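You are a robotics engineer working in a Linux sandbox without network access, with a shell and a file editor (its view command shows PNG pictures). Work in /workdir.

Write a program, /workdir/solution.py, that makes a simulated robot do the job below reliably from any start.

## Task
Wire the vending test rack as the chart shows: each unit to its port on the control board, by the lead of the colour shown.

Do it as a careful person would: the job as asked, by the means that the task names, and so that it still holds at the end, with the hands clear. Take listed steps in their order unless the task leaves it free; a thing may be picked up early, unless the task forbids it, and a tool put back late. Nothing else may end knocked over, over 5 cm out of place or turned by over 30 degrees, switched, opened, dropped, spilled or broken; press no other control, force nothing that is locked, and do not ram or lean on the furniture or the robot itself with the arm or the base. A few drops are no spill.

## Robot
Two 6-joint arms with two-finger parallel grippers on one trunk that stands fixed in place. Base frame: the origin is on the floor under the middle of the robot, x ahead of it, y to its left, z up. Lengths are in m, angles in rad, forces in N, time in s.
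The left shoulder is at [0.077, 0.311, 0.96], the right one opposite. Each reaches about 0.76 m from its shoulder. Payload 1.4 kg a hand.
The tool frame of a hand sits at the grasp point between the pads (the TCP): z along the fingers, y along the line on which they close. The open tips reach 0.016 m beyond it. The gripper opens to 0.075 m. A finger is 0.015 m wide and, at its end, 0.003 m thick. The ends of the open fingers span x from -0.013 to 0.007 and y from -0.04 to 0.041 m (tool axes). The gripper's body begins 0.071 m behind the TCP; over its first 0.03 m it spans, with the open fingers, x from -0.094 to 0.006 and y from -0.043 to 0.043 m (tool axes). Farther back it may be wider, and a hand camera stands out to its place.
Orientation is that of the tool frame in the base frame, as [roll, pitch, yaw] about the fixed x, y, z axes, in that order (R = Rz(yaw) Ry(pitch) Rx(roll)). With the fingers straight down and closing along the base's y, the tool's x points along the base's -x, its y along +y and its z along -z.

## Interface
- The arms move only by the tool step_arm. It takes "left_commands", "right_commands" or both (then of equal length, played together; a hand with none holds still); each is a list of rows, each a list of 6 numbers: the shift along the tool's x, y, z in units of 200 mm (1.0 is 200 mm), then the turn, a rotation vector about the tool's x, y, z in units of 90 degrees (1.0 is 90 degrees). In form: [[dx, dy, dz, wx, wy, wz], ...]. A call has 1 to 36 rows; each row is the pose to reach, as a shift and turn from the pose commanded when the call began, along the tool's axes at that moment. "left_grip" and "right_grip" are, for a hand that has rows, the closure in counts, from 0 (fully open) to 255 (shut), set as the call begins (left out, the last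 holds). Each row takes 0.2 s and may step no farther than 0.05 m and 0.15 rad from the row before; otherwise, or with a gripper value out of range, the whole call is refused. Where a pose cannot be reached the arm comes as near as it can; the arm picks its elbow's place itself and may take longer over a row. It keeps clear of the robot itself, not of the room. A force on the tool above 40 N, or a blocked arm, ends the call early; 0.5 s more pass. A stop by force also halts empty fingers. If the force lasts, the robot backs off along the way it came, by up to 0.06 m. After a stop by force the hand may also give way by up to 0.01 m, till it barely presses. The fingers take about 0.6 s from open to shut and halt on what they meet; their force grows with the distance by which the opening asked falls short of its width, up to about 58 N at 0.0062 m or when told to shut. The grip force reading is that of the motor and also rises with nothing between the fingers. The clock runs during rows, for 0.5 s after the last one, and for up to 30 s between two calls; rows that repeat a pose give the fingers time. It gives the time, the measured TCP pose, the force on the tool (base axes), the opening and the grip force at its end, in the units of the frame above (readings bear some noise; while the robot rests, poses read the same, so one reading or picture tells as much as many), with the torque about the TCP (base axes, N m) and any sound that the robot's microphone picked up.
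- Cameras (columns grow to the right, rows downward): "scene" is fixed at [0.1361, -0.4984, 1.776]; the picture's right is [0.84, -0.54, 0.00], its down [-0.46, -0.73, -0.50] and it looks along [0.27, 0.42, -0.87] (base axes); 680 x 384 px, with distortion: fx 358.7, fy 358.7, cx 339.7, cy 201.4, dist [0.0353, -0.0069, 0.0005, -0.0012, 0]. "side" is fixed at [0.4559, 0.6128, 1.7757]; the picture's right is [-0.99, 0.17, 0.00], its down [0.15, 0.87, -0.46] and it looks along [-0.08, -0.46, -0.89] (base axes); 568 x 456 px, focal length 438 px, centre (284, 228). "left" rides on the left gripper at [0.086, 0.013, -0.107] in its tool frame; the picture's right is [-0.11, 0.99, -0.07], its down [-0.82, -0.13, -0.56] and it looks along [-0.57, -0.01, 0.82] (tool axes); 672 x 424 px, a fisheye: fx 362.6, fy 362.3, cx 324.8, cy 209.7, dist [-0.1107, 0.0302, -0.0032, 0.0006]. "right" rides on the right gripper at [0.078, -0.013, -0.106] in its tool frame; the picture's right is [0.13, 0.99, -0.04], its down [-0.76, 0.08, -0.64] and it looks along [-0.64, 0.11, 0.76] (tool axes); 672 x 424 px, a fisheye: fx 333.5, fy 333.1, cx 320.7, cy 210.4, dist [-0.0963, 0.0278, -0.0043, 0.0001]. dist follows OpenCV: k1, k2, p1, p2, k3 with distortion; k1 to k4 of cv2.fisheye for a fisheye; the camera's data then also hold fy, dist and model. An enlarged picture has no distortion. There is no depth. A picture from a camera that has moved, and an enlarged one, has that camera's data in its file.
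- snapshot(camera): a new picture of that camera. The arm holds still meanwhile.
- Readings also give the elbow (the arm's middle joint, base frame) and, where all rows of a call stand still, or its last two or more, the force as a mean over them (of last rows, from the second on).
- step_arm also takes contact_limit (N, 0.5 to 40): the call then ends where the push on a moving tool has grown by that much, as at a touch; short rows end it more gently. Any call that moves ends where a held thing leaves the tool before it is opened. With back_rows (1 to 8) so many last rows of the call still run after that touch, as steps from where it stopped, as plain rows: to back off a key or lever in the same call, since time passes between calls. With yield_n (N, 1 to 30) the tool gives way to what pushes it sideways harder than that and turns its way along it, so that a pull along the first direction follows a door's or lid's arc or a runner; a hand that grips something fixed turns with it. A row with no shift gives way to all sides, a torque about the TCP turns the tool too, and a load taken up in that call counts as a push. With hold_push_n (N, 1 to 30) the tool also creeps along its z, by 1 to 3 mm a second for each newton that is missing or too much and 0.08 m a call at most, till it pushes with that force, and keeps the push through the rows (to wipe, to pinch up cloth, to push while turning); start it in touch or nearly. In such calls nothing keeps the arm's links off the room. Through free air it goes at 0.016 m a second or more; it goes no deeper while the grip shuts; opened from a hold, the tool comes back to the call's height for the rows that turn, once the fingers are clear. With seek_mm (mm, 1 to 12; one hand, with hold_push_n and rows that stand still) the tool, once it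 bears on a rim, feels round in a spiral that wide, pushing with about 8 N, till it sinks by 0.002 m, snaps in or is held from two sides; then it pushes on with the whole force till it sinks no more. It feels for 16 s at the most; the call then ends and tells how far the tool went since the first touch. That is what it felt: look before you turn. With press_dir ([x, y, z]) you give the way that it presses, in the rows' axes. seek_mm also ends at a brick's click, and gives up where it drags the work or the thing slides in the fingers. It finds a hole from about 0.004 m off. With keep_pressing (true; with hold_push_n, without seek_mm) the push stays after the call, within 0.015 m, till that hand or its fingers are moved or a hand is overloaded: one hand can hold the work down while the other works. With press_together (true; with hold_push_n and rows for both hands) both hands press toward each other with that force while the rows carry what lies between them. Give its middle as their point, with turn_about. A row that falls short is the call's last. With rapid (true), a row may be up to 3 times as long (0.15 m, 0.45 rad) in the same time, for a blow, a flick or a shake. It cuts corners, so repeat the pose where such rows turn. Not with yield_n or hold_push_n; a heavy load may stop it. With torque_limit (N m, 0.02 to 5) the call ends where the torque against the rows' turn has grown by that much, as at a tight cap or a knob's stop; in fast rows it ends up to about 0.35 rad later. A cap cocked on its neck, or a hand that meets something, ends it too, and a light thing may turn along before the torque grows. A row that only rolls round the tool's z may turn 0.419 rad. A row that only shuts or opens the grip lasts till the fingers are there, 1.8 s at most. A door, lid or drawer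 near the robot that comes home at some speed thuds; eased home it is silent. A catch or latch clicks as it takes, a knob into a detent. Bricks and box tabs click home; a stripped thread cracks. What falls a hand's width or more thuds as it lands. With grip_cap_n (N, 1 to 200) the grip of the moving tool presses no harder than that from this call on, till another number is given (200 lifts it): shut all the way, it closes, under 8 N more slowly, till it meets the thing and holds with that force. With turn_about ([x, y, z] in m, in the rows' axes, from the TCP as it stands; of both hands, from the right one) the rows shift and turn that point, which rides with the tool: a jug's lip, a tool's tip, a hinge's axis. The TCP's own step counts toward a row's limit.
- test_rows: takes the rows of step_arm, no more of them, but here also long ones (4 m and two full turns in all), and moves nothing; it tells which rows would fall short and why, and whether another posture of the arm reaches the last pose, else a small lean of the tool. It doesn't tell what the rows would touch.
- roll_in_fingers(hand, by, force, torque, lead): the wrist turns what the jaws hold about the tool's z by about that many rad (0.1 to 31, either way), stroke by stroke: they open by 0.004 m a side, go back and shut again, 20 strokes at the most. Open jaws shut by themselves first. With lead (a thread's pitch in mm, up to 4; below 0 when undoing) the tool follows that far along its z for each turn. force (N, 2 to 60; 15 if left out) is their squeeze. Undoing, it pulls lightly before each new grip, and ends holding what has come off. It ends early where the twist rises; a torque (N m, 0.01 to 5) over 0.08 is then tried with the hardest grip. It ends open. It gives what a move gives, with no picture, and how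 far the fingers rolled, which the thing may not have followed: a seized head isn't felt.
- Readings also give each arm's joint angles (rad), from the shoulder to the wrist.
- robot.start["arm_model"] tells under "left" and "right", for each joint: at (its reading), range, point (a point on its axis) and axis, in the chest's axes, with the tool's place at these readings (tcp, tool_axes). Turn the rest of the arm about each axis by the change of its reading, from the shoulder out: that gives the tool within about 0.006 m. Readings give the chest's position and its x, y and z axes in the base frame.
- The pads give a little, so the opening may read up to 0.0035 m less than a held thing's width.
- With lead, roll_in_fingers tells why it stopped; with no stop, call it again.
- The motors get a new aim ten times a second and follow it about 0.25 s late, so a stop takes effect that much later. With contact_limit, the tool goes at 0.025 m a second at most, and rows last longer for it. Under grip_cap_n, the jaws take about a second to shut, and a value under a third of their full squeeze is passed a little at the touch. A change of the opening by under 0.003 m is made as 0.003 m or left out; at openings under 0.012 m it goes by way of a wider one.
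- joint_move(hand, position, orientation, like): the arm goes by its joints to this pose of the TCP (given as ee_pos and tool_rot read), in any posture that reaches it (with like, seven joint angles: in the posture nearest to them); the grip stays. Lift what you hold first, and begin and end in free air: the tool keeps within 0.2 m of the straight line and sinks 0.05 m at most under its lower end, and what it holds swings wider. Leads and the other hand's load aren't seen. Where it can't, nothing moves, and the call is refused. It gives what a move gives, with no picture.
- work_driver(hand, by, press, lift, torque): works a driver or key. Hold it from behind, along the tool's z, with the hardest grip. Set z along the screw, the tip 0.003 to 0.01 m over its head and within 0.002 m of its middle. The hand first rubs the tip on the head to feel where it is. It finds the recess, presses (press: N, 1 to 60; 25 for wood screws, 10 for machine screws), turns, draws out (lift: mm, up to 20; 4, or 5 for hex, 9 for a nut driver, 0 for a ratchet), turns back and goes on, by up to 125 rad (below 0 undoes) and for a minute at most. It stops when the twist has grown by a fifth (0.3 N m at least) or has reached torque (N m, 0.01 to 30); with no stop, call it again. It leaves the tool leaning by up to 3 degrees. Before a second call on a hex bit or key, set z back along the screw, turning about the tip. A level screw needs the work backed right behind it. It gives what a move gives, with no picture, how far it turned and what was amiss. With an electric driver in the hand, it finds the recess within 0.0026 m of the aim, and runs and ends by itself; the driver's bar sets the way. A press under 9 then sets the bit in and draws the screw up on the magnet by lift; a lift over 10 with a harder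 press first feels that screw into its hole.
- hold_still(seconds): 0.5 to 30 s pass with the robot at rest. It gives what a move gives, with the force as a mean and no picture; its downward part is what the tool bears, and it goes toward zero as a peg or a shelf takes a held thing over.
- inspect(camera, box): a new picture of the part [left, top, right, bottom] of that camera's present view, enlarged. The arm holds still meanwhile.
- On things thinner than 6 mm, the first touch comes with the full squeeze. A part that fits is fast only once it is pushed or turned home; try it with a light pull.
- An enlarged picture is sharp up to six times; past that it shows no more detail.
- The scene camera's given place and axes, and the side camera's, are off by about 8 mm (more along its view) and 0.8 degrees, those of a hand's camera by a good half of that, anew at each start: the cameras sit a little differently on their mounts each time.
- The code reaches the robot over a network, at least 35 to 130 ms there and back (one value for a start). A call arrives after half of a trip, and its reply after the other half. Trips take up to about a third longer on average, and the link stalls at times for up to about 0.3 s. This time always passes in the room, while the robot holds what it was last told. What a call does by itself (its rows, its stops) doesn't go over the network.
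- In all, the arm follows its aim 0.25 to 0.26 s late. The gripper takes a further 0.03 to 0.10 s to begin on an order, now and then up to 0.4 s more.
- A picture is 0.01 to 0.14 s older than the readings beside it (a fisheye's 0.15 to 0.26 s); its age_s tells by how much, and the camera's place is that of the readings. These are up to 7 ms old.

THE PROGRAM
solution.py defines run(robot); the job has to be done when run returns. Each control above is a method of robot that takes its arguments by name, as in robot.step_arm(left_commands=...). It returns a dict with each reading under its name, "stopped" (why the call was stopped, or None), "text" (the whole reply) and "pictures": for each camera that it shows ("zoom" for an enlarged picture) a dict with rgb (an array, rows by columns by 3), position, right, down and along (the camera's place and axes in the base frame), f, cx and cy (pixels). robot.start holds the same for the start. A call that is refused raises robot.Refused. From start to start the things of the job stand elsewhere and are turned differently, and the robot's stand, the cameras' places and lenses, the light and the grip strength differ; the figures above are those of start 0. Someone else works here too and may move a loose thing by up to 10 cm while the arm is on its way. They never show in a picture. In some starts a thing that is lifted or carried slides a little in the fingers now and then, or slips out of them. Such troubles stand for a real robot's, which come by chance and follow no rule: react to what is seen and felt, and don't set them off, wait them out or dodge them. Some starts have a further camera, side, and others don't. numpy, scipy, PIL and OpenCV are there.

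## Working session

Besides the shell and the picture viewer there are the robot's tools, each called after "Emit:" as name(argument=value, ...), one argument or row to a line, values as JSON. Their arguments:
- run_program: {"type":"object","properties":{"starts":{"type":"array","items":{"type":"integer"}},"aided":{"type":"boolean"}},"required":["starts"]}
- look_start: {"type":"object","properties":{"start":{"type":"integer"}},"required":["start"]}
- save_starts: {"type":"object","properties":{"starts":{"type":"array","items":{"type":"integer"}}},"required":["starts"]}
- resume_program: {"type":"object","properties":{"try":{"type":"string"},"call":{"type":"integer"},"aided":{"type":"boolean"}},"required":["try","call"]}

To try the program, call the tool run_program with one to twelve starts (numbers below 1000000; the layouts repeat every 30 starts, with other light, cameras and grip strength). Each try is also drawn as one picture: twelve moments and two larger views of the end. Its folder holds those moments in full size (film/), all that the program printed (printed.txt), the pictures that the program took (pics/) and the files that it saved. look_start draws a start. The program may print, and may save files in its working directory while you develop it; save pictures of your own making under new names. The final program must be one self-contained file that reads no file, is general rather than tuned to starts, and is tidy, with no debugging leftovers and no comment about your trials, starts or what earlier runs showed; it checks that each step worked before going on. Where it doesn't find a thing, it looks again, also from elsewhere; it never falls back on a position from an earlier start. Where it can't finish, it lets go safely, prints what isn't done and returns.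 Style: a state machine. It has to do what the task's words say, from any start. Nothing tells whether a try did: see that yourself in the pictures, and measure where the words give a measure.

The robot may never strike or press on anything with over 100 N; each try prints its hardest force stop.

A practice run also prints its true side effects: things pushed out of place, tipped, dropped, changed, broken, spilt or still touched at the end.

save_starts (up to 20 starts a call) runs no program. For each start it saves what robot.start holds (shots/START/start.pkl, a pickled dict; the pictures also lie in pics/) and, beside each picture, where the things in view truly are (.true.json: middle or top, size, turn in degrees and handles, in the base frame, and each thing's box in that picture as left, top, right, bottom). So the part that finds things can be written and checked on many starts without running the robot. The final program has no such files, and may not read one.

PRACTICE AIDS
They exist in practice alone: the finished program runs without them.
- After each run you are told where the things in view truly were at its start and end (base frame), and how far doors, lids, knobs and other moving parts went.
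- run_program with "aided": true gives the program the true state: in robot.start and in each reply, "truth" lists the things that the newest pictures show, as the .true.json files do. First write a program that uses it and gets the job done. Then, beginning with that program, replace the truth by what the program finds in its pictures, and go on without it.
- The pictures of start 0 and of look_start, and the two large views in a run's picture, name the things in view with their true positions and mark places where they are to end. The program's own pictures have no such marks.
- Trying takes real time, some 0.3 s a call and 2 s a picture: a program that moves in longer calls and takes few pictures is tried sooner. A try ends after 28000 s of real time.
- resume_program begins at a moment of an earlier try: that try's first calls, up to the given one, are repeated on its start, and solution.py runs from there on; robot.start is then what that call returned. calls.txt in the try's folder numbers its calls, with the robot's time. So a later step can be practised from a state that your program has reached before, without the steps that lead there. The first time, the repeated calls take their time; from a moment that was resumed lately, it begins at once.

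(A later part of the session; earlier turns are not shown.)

```bash
cd /workdir && wc -l dev/p*.py dev/core.py && cat dev/p8_job.py
```

```text
   174 dev/p1_geom.py
   147 dev/p2_rack.py
    98 dev/p3_chart.py
   223 dev/p4_plug.py
   268 dev/p5_arm.py
    79 dev/p6_scene.py
   183 dev/p7_hand.py
   460 dev/p8_job.py
  1632 dev/core.py
  3264 total
# ---------------------------------------------------------------------------------------------- the job

# Poses of the left hand as (x, y, z, heading, lean); the right hand mirrors them.
FIRST_SIGHTS = ((0.38, 0.1, 0.94, 0, 28), (0.3, 0.15, 0.97, -10, 35), (0.44, 0.1, 0.97, -15, 30))
RACK_SIGHTS = ((-0.1, 0, 0.13, 0, 38), (-0.09, 0.13, 0.12, -10, 38), (-0.1, 0.28, 0.17, -30, 25),
               (0.04, 0.42, 0.16, 0, 15), (-0.09, 0.14, 0.24, -5, 15))
CHART_SIGHTS = ((-0.07, 0.03, 0.32, 0, 55), (-0.1, 0.12, 0.36, -10, 50), (-0.04, -0.03, 0.34, -5, 45))
LOOKOUTS = (((-0.06, 0.15, 0.25, 0, 5), (-0.1, 0.13, 0)), ((0.04, 0.33, 0.25, 0, 25), (0.15, 0.36, 0)),
            ((0.04, 0.48, 0.25, -10, 25), (0.1, 0.46, 0)), ((-0.03, 0.3, 0.24, -10, 12), (-0.07, 0.29, 0)),
            ((0.1, 0.33, 0.26, -65, 20), (0.15, 0.29, 0)), ((-0.05, 0.03, 0.2, -20, 20), (-0.09, 0.03, 0)),
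            ((0.2, 0.3, 0.36, 0, 25), (0.38, 0.3, 0)))
SOCKET_SIGHTS = ((-0.035, 0, 0.13, 32), (-0.03, 0.04, 0.16, 20), (-0.045, -0.04, 0.12, 36))
SEARCH = 0.0015 * np.array([(0, 0), (0, 0), (0, 1), (0, -1), (1, 0), (-1, 0)])
FLEX = 0.00022
HOME_WITHIN = 0.0026
PICKS_PER_LEAD = 16
TIPPINGS_PER_LEAD = 8


class Lead:
    def __init__(self, unit_name, colour, port):
        self.unit, self.colour, self.port = unit_name, colour, port
        self.shape = ROUND if port in ROUND_SOCKETS else FLAT
        self.span = SOCKETS[unit_name] - SOCKETS[port]
        self.picks, self.tippings, self.caught = 0, 0, False


class Job:
    """The state machine. Each state does one step, checks it and returns the next state."""

    def __init__(self, robot):
        self.scene = Scene()
        self.hands = [Hand(robot, name, self.scene) for name in ("left", "right")]
        self.hands[1].partner, self.hands[0].partner = self.hands
        self.hand = self.hands[0]
        self.leads = []
        self.lead = self.socket = self.grasp = self.goal = None
        self.misses, self.ways_to_tip = 0, []
        self.latched, self.standing_out, self.reviewed = set(), set(), set()
        self.repushes = dict.fromkeys(SOCKETS, 0)

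    def use(self, hand):
        hand.partner.park()
        self.hand = hand
        return hand

    def open_sockets(self, lead):
        return [socket for socket in (lead.port, lead.unit) if socket not in self.scene.filled]

    def sight_rack(self, hand=None):
        """Places the hand against the rack anew. If the rack was moved, all else is moved in its frame."""
        hand = hand or self.hand
        rack = track_rack(hand.look(np.array([0, np.clip(hand.tool[1, 3], -0.22, 0.21), SOCKET_HEIGHT]), 0.75))
        if rack is None:
            rack = find_rack(hand.picture([0, -0.2], 1.0))
        if rack is None:
            return False
        before = hand.base, hand.tool
        hand.anchor(rack)
        if norm((hand.tool - before[1])[:3, 3]) > 0.015:
            change = hand.base @ inv(before[0])
            self.scene.carry_over(change)
            hand.partner.base = change @ hand.partner.base
        return True

    def calibrate(self):
        """Finds the rack with each hand, and from several sights of it how the arm and its camera truly stand."""
        for hand in self.hands:
            self.use(hand)
            sights, views = [], []
            for group in (FIRST_SIGHTS, RACK_SIGHTS):
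                for sight in group:
                    hand.move(hand.mirrored(*sight), rest=1)
                    views.append(hand.picture([0, -0.2], 1.0))
                    rack = find_rack(views[-1])
                    if rack is not None:
                        sights.append((hand.angles, inv(rack) @ views[-1].camera))
                    if sights and group is FIRST_SIGHTS:
                        break
                if group is RACK_SIGHTS:
                    hand.centre_camera(views)
                if not sights or not hand.calibrate(sights):
                    return self.finish
        return self.study_chart

    def study_chart(self):
        for hand, sight in itertools.product(self.hands[::-1], CHART_SIGHTS):
            self.use(hand).travel(hand.mirrored(*sight))
            view = hand.look(np.array([0.2, 0, 0.12]), 0.8)
            self.scene.chart = find_chart(view)
            rows = None if self.scene.chart is None else read_chart(view, self.scene.chart)
            if rows:
                self.leads = sorted((Lead(*row) for row in rows), key=lambda lead: abs(lead.span))
                return self.survey
        return self.finish

    def look_out(self, lookout):
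        self.hand.travel(self.hand.mirrored(*lookout[0]), width=OPEN)
        return self.hand.look(np.multiply(lookout[1], [1, self.hand.side, 1]), 0.85)

    def survey(self):
        views = []
        for hand in self.hands[::-1]:
            self.use(hand)
            views += [self.look_out(lookout) for lookout in LOOKOUTS[:3]]
        self.scene.table_middle[:2], self.scene.table_radius = find_table(views)
        for lead in self.leads:
            found = [hit for view in views for hit in find_plugs(view, lead.colour, lead.shape, self.scene.hidden)]
            self.scene.loose[lead.colour] = [plug for plug, sureness in distinct(found)[:2] if sureness > SURE]
        return self.choose_lead

    def choose_lead(self):
        """Goes on with the first lead that is not done. When none is left, every plug gets a last look."""
        for self.lead in self.leads:
            if self.open_sockets(self.lead) and self.lead.picks < PICKS_PER_LEAD:
                self.lead.picks += 1
                self.use(self.hands[SOCKETS[self.lead.unit] < 0])
                return self.locate
        for self.socket in sorted(self.scene.filled - self.reviewed, key=SOCKETS.get):
            self.lead = next(lead for lead in self.leads if self.socket in (lead.port, lead.unit))
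            self.use(self.hands[SOCKETS[self.lead.unit] < 0])
            self.reviewed.add(self.socket)
            return self.check
        return self.finish

    def lookouts_near(self, plugs):
        middle = np.mean([plug[:3, 3] for plug in plugs], 0) * [1, self.hand.side, 1]
        return sorted(LOOKOUTS, key=lambda lookout: norm(middle - lookout[1]))

    def locate(self):
        """Finds the lead's loose plugs, looking first where they were last."""
        hand, lead, scene = self.hand, self.lead, self.scene
        wanted, found = len(self.open_sockets(lead)), []
        for lookout in self.lookouts_near(scene.loose[lead.colour] or [seat(lead.unit)]):
            for hit in find_plugs(self.look_out(lookout), lead.colour, lead.shape, scene.hidden)[:4]:
                if len(found) < wanted and len(distinct(found + [hit])) > len(found):
                    hit = hit if hit[1] > SURE + 0.1 else hand.confirm(lead, hit[0])
                    found = distinct(found + [hit]) if hit[1] > SURE else found
            if len(found) == wanted:
                break
        scene.loose[lead.colour] = [plug for plug, _ in found]
        if not found:
            lead.picks += 4
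            return self.choose_lead
        return self.plan_drag if lead.caught else self.plan

    def pairs(self):
        """The loose plugs, each with the socket that leaves the cable uncrossed, in the order of work."""
        lead, plugs, sockets = self.lead, self.scene.loose[self.lead.colour], self.open_sockets(self.lead)
        if len(plugs) < len(sockets) and in_front(plugs[0]):
            return [(plugs[0], min(sockets, key=lambda socket: abs(SOCKETS[socket] - plugs[0][1, 3])))]
        leftward = np.cross(UP, sum(plug[:3, 0] for plug in plugs))
        pairs = list(zip(sorted(plugs, key=lambda plug: np.sign(lead.span) * plug[:3, 3] @ leftward), sockets))
        short_of_unit = sum(plug[1, 3] - SOCKETS[socket] for plug, socket in pairs) * lead.span < 0
        return pairs[::-1] if short_of_unit and all(map(in_front, plugs)) else pairs

    def plan(self):
        """Picks the plug to take next and where it goes: to a socket if it can, else to a better place."""
        hand, lead, pairs = self.hand, self.lead, self.pairs()
        trials = [(*pairs[0], (40, 43, 37), (0, -12, 12, -24, 24), [seat(pairs[0][1])])]
        for turn, (plug, socket) in itertools.product((0, 180), pairs):
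            y = SOCKETS[socket] if in_front(plug) else hand.side * (0.245 if socket == lead.port else 0.315)
            heading = wrap(heading_of(plug) / 2 + np.pi) if turn else hand.side * 0.25 * (not in_front(plug))
            yaws = turn + np.array([0, -12, 12, -24, 24, -35, 35, -45, 45])
            trials.append((plug, None, (30, 20, 40, 10, 47, 0, -10), yaws, [level([-0.07, y, PLUG_HEIGHT], heading)]))
        for plug, self.socket, leans, yaws, goals in trials:
            planned = hand.plan_grasp(plug, lead.shape.width, self.scene.others(plug), leans, yaws, goals)
            if planned:
                self.grasp, self.goal = planned
                return self.pick
        return self.plan_drag

    def plan_drag(self):
        """Picks a place to grip the cable: near a plug that cannot be grasped, or near the corner that holds it."""
        hand, lead, scene = self.hand, self.lead, self.scene
        views = [self.look_out(lookout) for lookout in self.lookouts_near(scene.loose[lead.colour])[:5]]
        cables = [trace_cable(views, lead.colour, plug, scene.hidden) for plug in scene.loose[lead.colour]]
        spots = [(cable, index) for index in range(4, 48, 2) for cable in cables if index + 2 < len(cable)]
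        if lead.caught:
            spots.sort(key=lambda spot: norm(spot[0][spot[1]] - [-0.04, 0.29 * hand.side, 0]))
        lead.caught = False
        for cable, index in spots:
            point, along = cable[index] + 0.0015 * UP, cable[index - 2] - cable[index + 2]
            heading = wrap(2 * np.arctan2(along[1], along[0])) / 2
            if in_front(pose(cable[0])):
                place = point + [-0.1 - cable[0, 0], -0.02 * hand.side, 0.01]
            else:
                nearer = max(0.06, norm((cable[0] - hand.shoulder)[:2]) - 0.57)
                place = [max(0.02, point[0] - nearer), hand.side * np.clip(abs(point[1]), 0.4, 0.45), 0.012]
            planned = hand.plan_grasp(level(point, heading), 2 * CABLE_RADIUS, scene.others(None), (30, 40, 20, 46),
                                      (0, -15, 15, -28, 28, -40, 40, -55, 55), [level(place, heading / 2)], tilts=[0])
            if planned:
                self.grasp, self.goal = planned
                return self.drag
        lead.picks += 3
        return self.choose_lead

    def drag(self):
        """Draws the lead into the open by its cable."""
        hand, grasp = self.hand, self.grasp
        hand.travel(shifted(grasp.tool(), 0.03 * UP), width=grasp.opening)
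        if not hand.settle(shifted(grasp.tool(), 0.004 * UP), 0.005):
            return self.withdraw
        hand.drive([hand.loaded(shifted(grasp.tool(), -0.003 * UP), grasp.plug[:3, 3], -2 * UP)] * 2)
        hand.grip(0)
        self.ways_to_tip = [1, -1, 1] if grasp.plug[0, 3] < 0.03 else [-1, 1, -1]
        lifted, end = shifted(grasp.tool(), 0.02 * UP), shifted(self.goal @ grasp.hold, 0.015 * UP)
        follows = hand.pull(lifted, hand.within_reach(shifted(lifted, 0.8 * (end - lifted)[1, 3] * LEFT)), end)
        return self.set_aside if follows else self.free

    def set_aside(self):
        self.hand.move(self.goal @ self.grasp.hold, step=0.015)
        self.hand.let_go(0.05 * UP)
        return self.choose_lead

    def pick(self):
        """Comes down on the plug in stages, looking where it lies each time, and grips it."""
        hand, lead, grasp = self.hand, self.lead, self.grasp
        rest = [plug for plug in self.scene.loose[lead.colour] if plug is not grasp.plug]
        hand.travel(shifted(grasp.tool(), 0.045 * UP), width=grasp.opening)
        for height, reach, within in ((0.018, 0.015, 0.01), (0, 0.006, 0.0022)):
            plug, sureness = hand.confirm(lead, grasp.plug, reach)
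            if sureness > (LIKELY if norm((plug - grasp.plug)[:2, 3]) < reach / 2 else SURE + 0.05):
                grasp.plug = plug
            elif height and not hand.failed_near(grasp.plug):
                return self.withdraw
            if height and not hand.solve([grasp.tool()], 0)[1][0]:
                return self.plan_drag
            if not hand.settle(shifted(grasp.tool(), height * UP), within):
                return self.withdraw
        hand.grip(0)
        hand.hold = grasp.hold
        if not hand.has_plug(lead.shape):
            return self.withdraw
        hand.move(shifted(hand.aim, 0.03 * UP - 0.008 * hand.held[:3, 0]), step=0.015)
        self.scene.loose[lead.colour] = rest
        is_outer = any(hand.side * (grasp.plug - other)[1, 3] > 0 for other in rest)
        self.misses, self.ways_to_tip = 0, [-1] if is_outer and not lead.tippings else [-1, 1, -1]
        return self.carry if in_front(grasp.plug) or len(self.open_sockets(lead)) == 1 else self.hoist

    def withdraw(self):
        """Gives up a grasp, so that another is tried next."""
        self.hand.failed_grasps.append(self.grasp.tool())
        self.hand.let_go(0.05 * UP)
        return self.choose_lead

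    def hoist(self):
        """Lifts the lead till it hangs free."""
        hand, side = self.hand, self.hand.side
        x, y = hand.held[:2, 3] * [1, side]
        halfway = level([x - 0.03, side * (y + 0.02), 0.2], heading_of(hand.held) / 2) @ hold_at(40 * DEG)
        top = hand.aloft(min(x, 0.16), np.clip(y, 0.41, 0.46))
        return self.land if hand.pull(shifted(hand.aim, 0.1 * UP), hand.within_reach(halfway), top) else self.free

    def land(self):
        """Takes the hanging lead round the rack's end and lands its other plug in front."""
        hand, y = self.hand, 0.24 if self.socket else 0.28
        if not hand.has_plug(self.lead.shape):
            return self.recover
        lowered = hand.within_reach(pose([-0.06, hand.side * y, 0.24]) @ hold_at(40 * DEG))
        if (hand.move(hand.aloft(0.06, 0.41), hand.aloft(-0.02, 0.37), hand.aloft(-0.02, y), step=0.02, rest=5)
                or hand.move(lowered, step=0.012)):
            return self.recover
        self.scene.loose[self.lead.colour] = []
        return self.carry

    def free(self):
        """The cable is caught under the rack: the other hand tips the rack while this one draws the lead out."""
        hand, lead, side, by_cable = self.hand, self.lead, self.hand.side, self.hand.hold is None
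        if not self.ways_to_tip or lead.tippings >= TIPPINGS_PER_LEAD or not (by_cable or hand.has_plug(lead.shape)):
            return self.put_back
        slack = shifted(self.grasp.tool(), [-0.005, 0, 0.015 if by_cable else 0.035])
        if len(self.ways_to_tip) < 3 and lead.tippings:
            slack[:2, 3] = np.clip(slack[0, 3] - 0.03, 0.03, 0.1), 0.38 * side
        hand.travel(slack, step=0.02)
        if lead.tippings:
            self.sight_rack(hand.partner)
        lead.tippings += 1
        hand.partner.tip_rack(self.ways_to_tip.pop())
        hand.pull(hand.within_reach(pose([min(slack[0, 3], 0.2), 0.47 * side, slack[2, 3]], slack[:3, :3])))
        length = norm(hand.tool[:3, 3] - [0.1, 0.3 * side, 0])
        rising = [np.clip(slack[0, 3], 0.05, 0.13), (0.3 + 0.6 * length) * side, max(0.8 * length, 0.06)]
        free = hand.pull(hand.within_reach(pose(rising, slack[:3, :3])), hand.aloft(0.13, 0.43))
        hand.partner.lower_rack()
        if not free or not (by_cable or hand.has_plug(lead.shape)):
            return self.free
        return self.set_aside if by_cable else self.land

    def put_back(self):
        hand = self.hand
        hand.travel(shifted(self.grasp.tool(), 0.03 * UP), step=0.02)
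        hand.move(shifted(self.grasp.tool(), 0.003 * UP), step=0.015)
        hand.let_go(0.05 * UP)
        self.lead.picks += 1
        self.lead.caught = True
        return self.choose_lead

    def carry(self):
        hand, shape = self.hand, self.lead.shape
        offset = -(shape.nose + 0.012) * AHEAD if self.socket else 0.03 * UP
        hand.travel(shifted(self.goal, offset + 0.015 * (UP - AHEAD)) @ hand.hold, step=0.02)
        if not hand.has_plug(shape) or self.socket and not self.sight_rack():
            return self.recover
        hand.measure_hold(self.lead)
        hand.correct(shifted(self.goal, offset) @ hand.hold)
        return self.align if self.socket else self.lay_down

    def lay_down(self):
        hand = self.hand
        hand.correct(shifted(self.goal, 0.002 * UP) @ hand.hold)
        self.scene.loose[self.lead.colour].append(hand.held)
        hand.let_go(0.05 * UP)
        return self.choose_lead

    def recover(self):
        """Puts down what is left in the fingers, to take it anew."""
        hand = self.hand
        hand.hold = hold_at(35 * DEG)
        self.socket, self.goal = None, pose([-0.07, np.clip(hand.tool[1, 3], -0.3, 0.3), PLUG_HEIGHT])
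        hand.travel(shifted(self.goal, 0.03 * UP) @ hand.hold, step=0.02)
        return self.lay_down

    def align(self):
        """Brings the plug's tip just before the socket, a little to one side or another after a miss."""
        hand, shape = self.hand, self.lead.shape
        if self.misses >= len(SEARCH) or not hand.measure_hold(self.lead) or not hand.can_insert():
            return self.recover
        self.goal = shifted(seat(self.socket), np.r_[0, SEARCH[self.misses]] + 0.0006 * UP)
        for gap in (0.007, 0.004, 0.003, 0.0025, 0.002):
            hand.correct(shifted(self.goal, -(shape.nose + gap) * AHEAD) @ hand.hold)
            if hand.lag > 0.025 or not self.sight_rack():
                return self.recover
            if gap < 0.005 and norm((apply(hand.held, shape.tip) - self.goal[:3, 3])[1:]) < 0.0011:
                return self.enter
        return self.back_out

    def depth(self):
        """How far the held plug's nose is in its socket."""
        return apply(self.hand.held, self.lead.shape.tip)[0]

    def press(self, force, sideways=0.0):
        along = self.hand.held[0, 3] - self.goal[0, 3] + 0.002 * (force > 0)
        return self.hand.press(shifted(self.goal, along * AHEAD), force, sideways)

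    def enter(self):
        hand, shape = self.hand, self.lead.shape
        hand.snaps = 0
        hand.correct(shifted(self.goal, (0.002 - shape.nose) * AHEAD) @ hand.hold, step=0.003)
        for force in (3, 6, 9):
            self.press(force)
            if force > 3 and self.sight_rack() and self.depth() > 0.002:
                return self.push
        self.press(0)
        return self.back_out

    def back_out(self):
        hand = self.hand
        self.misses += 1
        for force in (-4, -8, -12):
            if self.depth() > 0.003:
                self.press(force)
        hand.move(shifted(self.goal, -(self.lead.shape.nose + 0.013) * AHEAD) @ hand.hold, rest=1)
        return self.align

    def push(self):
        """Pushes harder and harder, at last with a wiggle, till the plug snaps in or the rack gives way."""
        hand, nose = self.hand, self.lead.shape.nose
        for force in range(10, 25 if self.repushes[self.socket] > 1 else 23, 2):
            wiggle = 2 * (force > 14) * (-1) ** (force // 2)
            if hand.snaps or self.press(force, wiggle) or self.depth() > nose + 0.003 + FLEX * force:
                break
        self.press(3)
        if hand.snaps:
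            self.latched.add(self.socket)
        elif self.socket not in self.latched and self.sight_rack() and self.depth() < nose - 0.002:
            return self.back_out
        self.press(-2)
        self.press(0)
        hand.let_go([-0.015, 0, 0.04])
        return self.check

    def look_at_socket(self, lead, socket):
        """The pose of the plug in this socket, or None if none is seen there from any of three places."""
        hand = self.hand
        for x, y, z, lean in SOCKET_SIGHTS:
            hand.travel(hand.within_reach(pose([x, SOCKETS[socket] + y, z], tool_axes(0, lean * DEG))), rest=1)
            plug = hand.in_socket(lead, socket) if self.sight_rack() else None
            if plug is not None:
                return plug
        return None

    def check(self):
        """Looks whether the plug is home. One that stands out or has not snapped in is pushed again."""
        lead, socket = self.lead, self.socket
        plug = self.look_at_socket(lead, socket)
        self.scene.filled.discard(socket)
        self.standing_out.discard(socket)
        if plug is None and socket in self.reviewed:
            self.latched.discard(socket)
            self.reviewed.discard(socket)
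        if plug is not None:
            if plug[0, 3] < -BODY_HALF - HOME_WITHIN:
                self.standing_out.add(socket)
            if socket not in self.latched - self.standing_out and self.repushes[socket] < 3:
                self.repushes[socket] += 1
                self.grasp = Grasp(pose(plug[:3, 3]), np.eye(4), hold_at(40 * DEG), lead.shape.width + 0.013)
                return self.regrip
        if plug is not None or socket in self.latched:
            self.scene.filled.add(socket)
        return self.choose_lead

    def regrip(self):
        hand, grasp = self.hand, self.grasp
        hand.travel(shifted(grasp.tool(), [-0.012, 0, 0.03]), width=grasp.opening)
        for height in (0.012, 0, 0):
            if not self.sight_rack():
                return self.check
            hand.correct(shifted(grasp.tool(), height * UP))
        hand.grip(0)
        if not hand.has_plug(self.lead.shape):
            hand.let_go([-0.015, 0, 0.04])
            return self.check
        hand.hold, hand.snaps = inv(grasp.plug) @ hand.tool, 0
        self.goal, self.misses = seat(self.socket), 0
        return self.push

    def give_up(self):
        """After a call that the robot has refused: sets the rack and a held plug down."""
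        with contextlib.suppress(self.hand.robot.Refused):
            self.hand.partner.lower_rack()
            if self.hand.hold is not None:
                self.recover()()
        return self.finish

    def finish(self):
        for hand in self.hands:
            with contextlib.suppress(hand.robot.Refused):
                hand.park()
        if not self.leads:
            print("Nothing is wired: the rack or its chart could not be made out.")
        for lead in self.leads:
            for socket in (lead.port, lead.unit):
                if socket not in self.scene.filled - self.standing_out:
                    print(f"Not done: the {lead.colour} lead is not home in {socket}.")


def in_front(plug):
    return plug[0, 3] < -0.015 and abs(plug[1, 3]) < 0.34


def run(robot):
    job = Job(robot)
    state = job.calibrate
    while state:
        try:
            state = state()
        except robot.Refused as refusal:
            print(f"The robot refused a call: {refusal}")
            state = job.give_up
```

```bash
cd /workdir && cat dev/p7_hand.py
```

```text
# ---------------------------------------------------------------------------------------------- what a hand can do

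HOIST_HEIGHT = 0.45


def hold_at(lean):
    """The hand's pose against a plug that it holds by the rear of the body, with the fingertips off the table."""
    return pose([-0.016 * np.sin(lean), 0, 0.016 * np.cos(lean) - 0.0013], tool_axes(0, lean))


class Grasp:
    def __init__(self, plug, twist, hold, opening):
        self.plug, self.twist, self.hold, self.opening = plug, twist, hold, opening

    def tool(self):
        return level(self.plug[:3, 3], heading_of(self.plug)) @ self.twist @ self.hold


class Hand(Arm):
    """An arm that knows the scene and keeps clear of it."""

    def __init__(self, robot, name, scene):
        super().__init__(robot, name)
        self.scene = scene
        self.hold = self.off_rack = None
        self.failed_grasps = []

    @property
    def held(self):
        return self.tool @ inv(self.hold)

    def mirrored(self, x, y, z, heading, lean):
        """A pose given for the left hand (angles in degrees), as this hand takes it on its own side."""
        return self.within_reach(pose([x, self.side * y, z], tool_axes(self.side * heading * DEG, lean * DEG)))

    def travel(self, target, step=0.04, **options):
        """Goes to a pose, rising as far as it takes to pass over what is in the way."""
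        ends, ways = np.array([self.aim, target]), []
        gaps = self.scene.room(self, ends, self.width)
        for height in (0, 0.08, 0.12, 0.16, 0.2, 0.25, 0.3):
            raised = [self.within_reach(shifted(T, UP * max(0, height - T[2, 3]))) for T in ends]
            poses = np.array(route([ends[0], *raised, target], 0.015))
            from_ends = norm(poses[:, None, :3, 3] - ends[:, :3, 3])
            wanted = np.minimum(0.025, (gaps - 0.003 + 0.1 * from_ends).min(1))
            ways.append((min(0, (self.scene.room(self, poses, self.width) - wanted).min()), raised))
            if ways[-1][0] == 0:
                break
        self.move(*max(ways, key=lambda way: way[0])[1], target, step=step, **options)
        self.restate()

    def park(self):
        place = self.base @ pose([0.28, 0.45 * self.side, 1.0], tool_axes(0, 20 * DEG))
        if norm(np.r_[difference(self.aim, place)]) > 0.05:
            self.travel(place)

    def close_up(self, plug):
        distance = norm(plug[:3, 3] - (self.tool @ self.mount)[:3, 3])
        return self.look(plug[:3, 3], np.clip(0.04 / distance, 0.16, 0.3))

    def confirm(self, lead, plug, reach=0.015):
        """A closer look at a plug that should lie about here. Gives its pose and how sure that is."""
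        guesses = [level([*plug[:2, 3], PLUG_HEIGHT], heading_of(plug) + turn * DEG) for turn in (0, -15, 15)]
        return lying_plug(self.close_up(plug), lead.colour, lead.shape, guesses, reach)

    def plan_grasp(self, plug, width, others, leans, yaws, goals, tilts=(0, -13, 13)):
        """The best grasp on a plug with which the hand can bring it to a goal (the earlier ones are preferred),
        and that goal; or None. Grasps like those that have failed are shunned."""
        holds = np.array([hold_at(lean * DEG) for lean in leans])
        ends = (np.array(goals) @ holds[:, None]).reshape(-1, 4, 4)
        served = (self.solve(ends)[1] & (self.scene.room(self, ends, width) > 0.001)).reshape(len(holds), -1)
        choices = np.array(list(itertools.product(np.flatnonzero(served.any(1)), yaws, tilts)))
        if not len(choices):
            return None
        for opening in width + np.array([0.022, 0.013]):
            grasps = [Grasp(plug, pose(rotation=rot(UP * yaw * DEG) @ rot(AHEAD * tilt * DEG)), holds[k], opening)
                      for k, yaw, tilt in choices]
            tools = np.array([grasp.tool() for grasp in grasps])
            room = np.min([self.scene.room(self, [shifted(T, UP * rise) for T in tools], opening, others)
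                           for rise in (0, 0.03, 0.06)], 0)
            goal = served.argmax(1)[choices[:, 0]]
            askew = np.abs(wrap(2 * choices[:, 1] * DEG)) / 2 + np.abs(choices[:, 2]) * DEG
            cost = 0.1 * choices[:, 0] + askew + 0.3 * goal + 2 * (np.abs(choices[:, 1]) > 90)
            cost = cost - 80 * np.minimum(room, 0.014) + 0.5 * ~self.solve(tools, 0.1)[1]
            for failed in self.failed_near(plug):
                cost += np.exp(-(norm(rotvec(tools[:, :3, :3] @ failed[:3, :3].T)) / 0.2) ** 2)
            cost[(room < 0.004) | ~self.solve(tools, 0.045)[1]] = np.inf
            if np.isfinite(cost.min()):
                return grasps[np.argmin(cost)], goals[goal[np.argmin(cost)]]
        return None

    def failed_near(self, plug):
        return [tool for tool in self.failed_grasps if norm((tool - plug)[:2, 3]) < 0.02]

    def has_plug(self, shape):
        return 0.0105 < self.width < shape.width + 0.0015

    def measure_hold(self, lead):
        """Looks how the plug sits in the fingers. False if it is not seen there."""
        if not self.has_plug(lead.shape):
            return False
        view = self.close_up(self.held)
        plug, score = held_plug(view, lead.colour, lead.shape, self.held)
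        if score < 0.42 or filling(view, lead.colour, lead.shape, plug) < 0.25:
            return False
        self.hold = inv(plug) @ self.tool
        return True

    def can_insert(self):
        """The plug sits so that fingers, gripper and camera stay clear when it goes home."""
        return self.hold[0, 3] < -0.003 and 31 * DEG < np.arcsin(self.hold[0, 2]) < 54 * DEG

    def pull(self, *waypoints):
        """Draws a lead along in short stages. False, with the cable eased, as soon as it holds the hand back."""
        for stage in route([self.aim, *waypoints], 0.03):
            before = self.aim
            if self.move(stage, step=0.025) or self.lag > 0.028:
                self.move(before, step=0.025)
                return False
        return True

    def press(self, plug, force, sideways=0.0):
        """Pushes the held plug ahead with this force. Bearing down as well keeps the rack's ends from sliding,
        and the arm's aim near the hand."""
        on_feet = force * (0.5 + 0.5 * abs(plug[1, 3]) / FOOT_Y)
        least = max(0.1 * force * (force > 9), (on_feet - SLIDING_FORCE) / FOOT_FRICTION)
        for down in np.arange(least, least + 13):
            angles = self.loaded(plug @ self.hold, plug[:3, 3] + BODY_HALF * AHEAD, [force, sideways, -down])
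            if norm((self.true_pose(angles)[0] - self.tool)[:3, 3]) < 0.16 or down > 0.55 * force:
                break
        return self.drive([(self.command + angles) / 2, angles, angles])

    def tip_rack(self, way):
        """Pushes the rack's top away (1) or draws it nearer (-1) till two of its feet are just off the table."""
        if way > 0:
            touch = pose(FRONT_TOP, tool_axes(0, 62 * DEG)) @ pose([0, 0, -0.016])
        else:
            hooks = [pose(REAR_TOPS[self.name], tool_axes(0, lean * DEG, 30 * DEG)) @ pose([-0.006, 0, 0.006])
                     for lean in range(14, 45, 3)]
            reached = self.solve([shifted(hook, 0.012 * AHEAD) for hook in hooks], 0.15)[1]
            touch = hooks[np.argmax(reached) if reached.any() else -1]
        self.off_rack = shifted(touch, (-0.022 if way > 0 else 0.012) * AHEAD)
        self.travel(shifted(self.off_rack, 0.04 * UP), width=0.012)
        self.move(self.off_rack, shifted(touch, 0.006 * way * AHEAD), step=0.012, rest=1)
        touch = shifted(touch, (self.tool - touch)[0, 3] * AHEAD)
        force, gone = 7.0, 0.0
        while True:
            tipped = np.clip(gone - 0.005, 0, 0.045)
            enough = gone > 0.014 or force > 25 or norm(difference(self.tool, self.aim)[1]) > 0.56
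            down = tipped / 0.09 if way > 0 else max(0, np.tan(np.arcsin(touch[0, 2]) - 22 * DEG))
            push = force * (1 - tipped / 0.075 - 0.07 * (enough and way < 0)) * np.array([way, 0, -down])
            target = shifted(touch, [way * (gone + 0.002), 0, 0.7 * min(tipped, 0.015)])
            if self.drive([self.loaded(target, target[:3, 3], push)]) or enough:
                return
            before, gone = gone, way * (self.tool - touch)[0, 3]
            force += gone - before < 0.002

    def lower_rack(self):
        if self.off_rack is not None:
            self.drive(np.linspace(self.command, self.solve([self.off_rack], 0.01)[0][0], 18))
            self.off_rack = None
            self.move(shifted(self.aim, 0.06 * UP), step=0.02)
            self.park()

    def aloft(self, x, y):
        """A pose high over this place on the hand's own side, leant forward as far as it takes to reach it."""
        poses = [pose([x, self.side * y, HOIST_HEIGHT]) @ hold_at(lean * DEG) for lean in range(40, 71, 5)]
        reached = self.solve(poses)[1]
        return poses[np.argmax(reached)] if reached.any() else self.within_reach(poses[-1])

    def in_socket(self, lead, socket):
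        """The pose of this lead's plug in a socket, or None if none is seen there."""
        view, home = self.close_up(seat(socket)), seat(socket)
        guesses = [shifted(home, -AHEAD * out) for out in (0, 0.004, 0.008)]
        score, plug = match_plug(view, lead.colour, lead.shape, guesses, 0.003)
        plug, support = fit_plug(view, lead.colour, lead.shape, plug, home, np.r_[0.01, 0.001, 1e-4, [0.02] * 3])
        return plug if min(score, support) > 0.3 and filling(view, lead.colour, lead.shape, plug) > 0.4 else None

    def let_go(self, retreat):
        self.grip(min(OPEN, self.width + 0.014))
        self.hold = None
        self.move(shifted(self.aim, retreat), step=0.015, rest=1)
```

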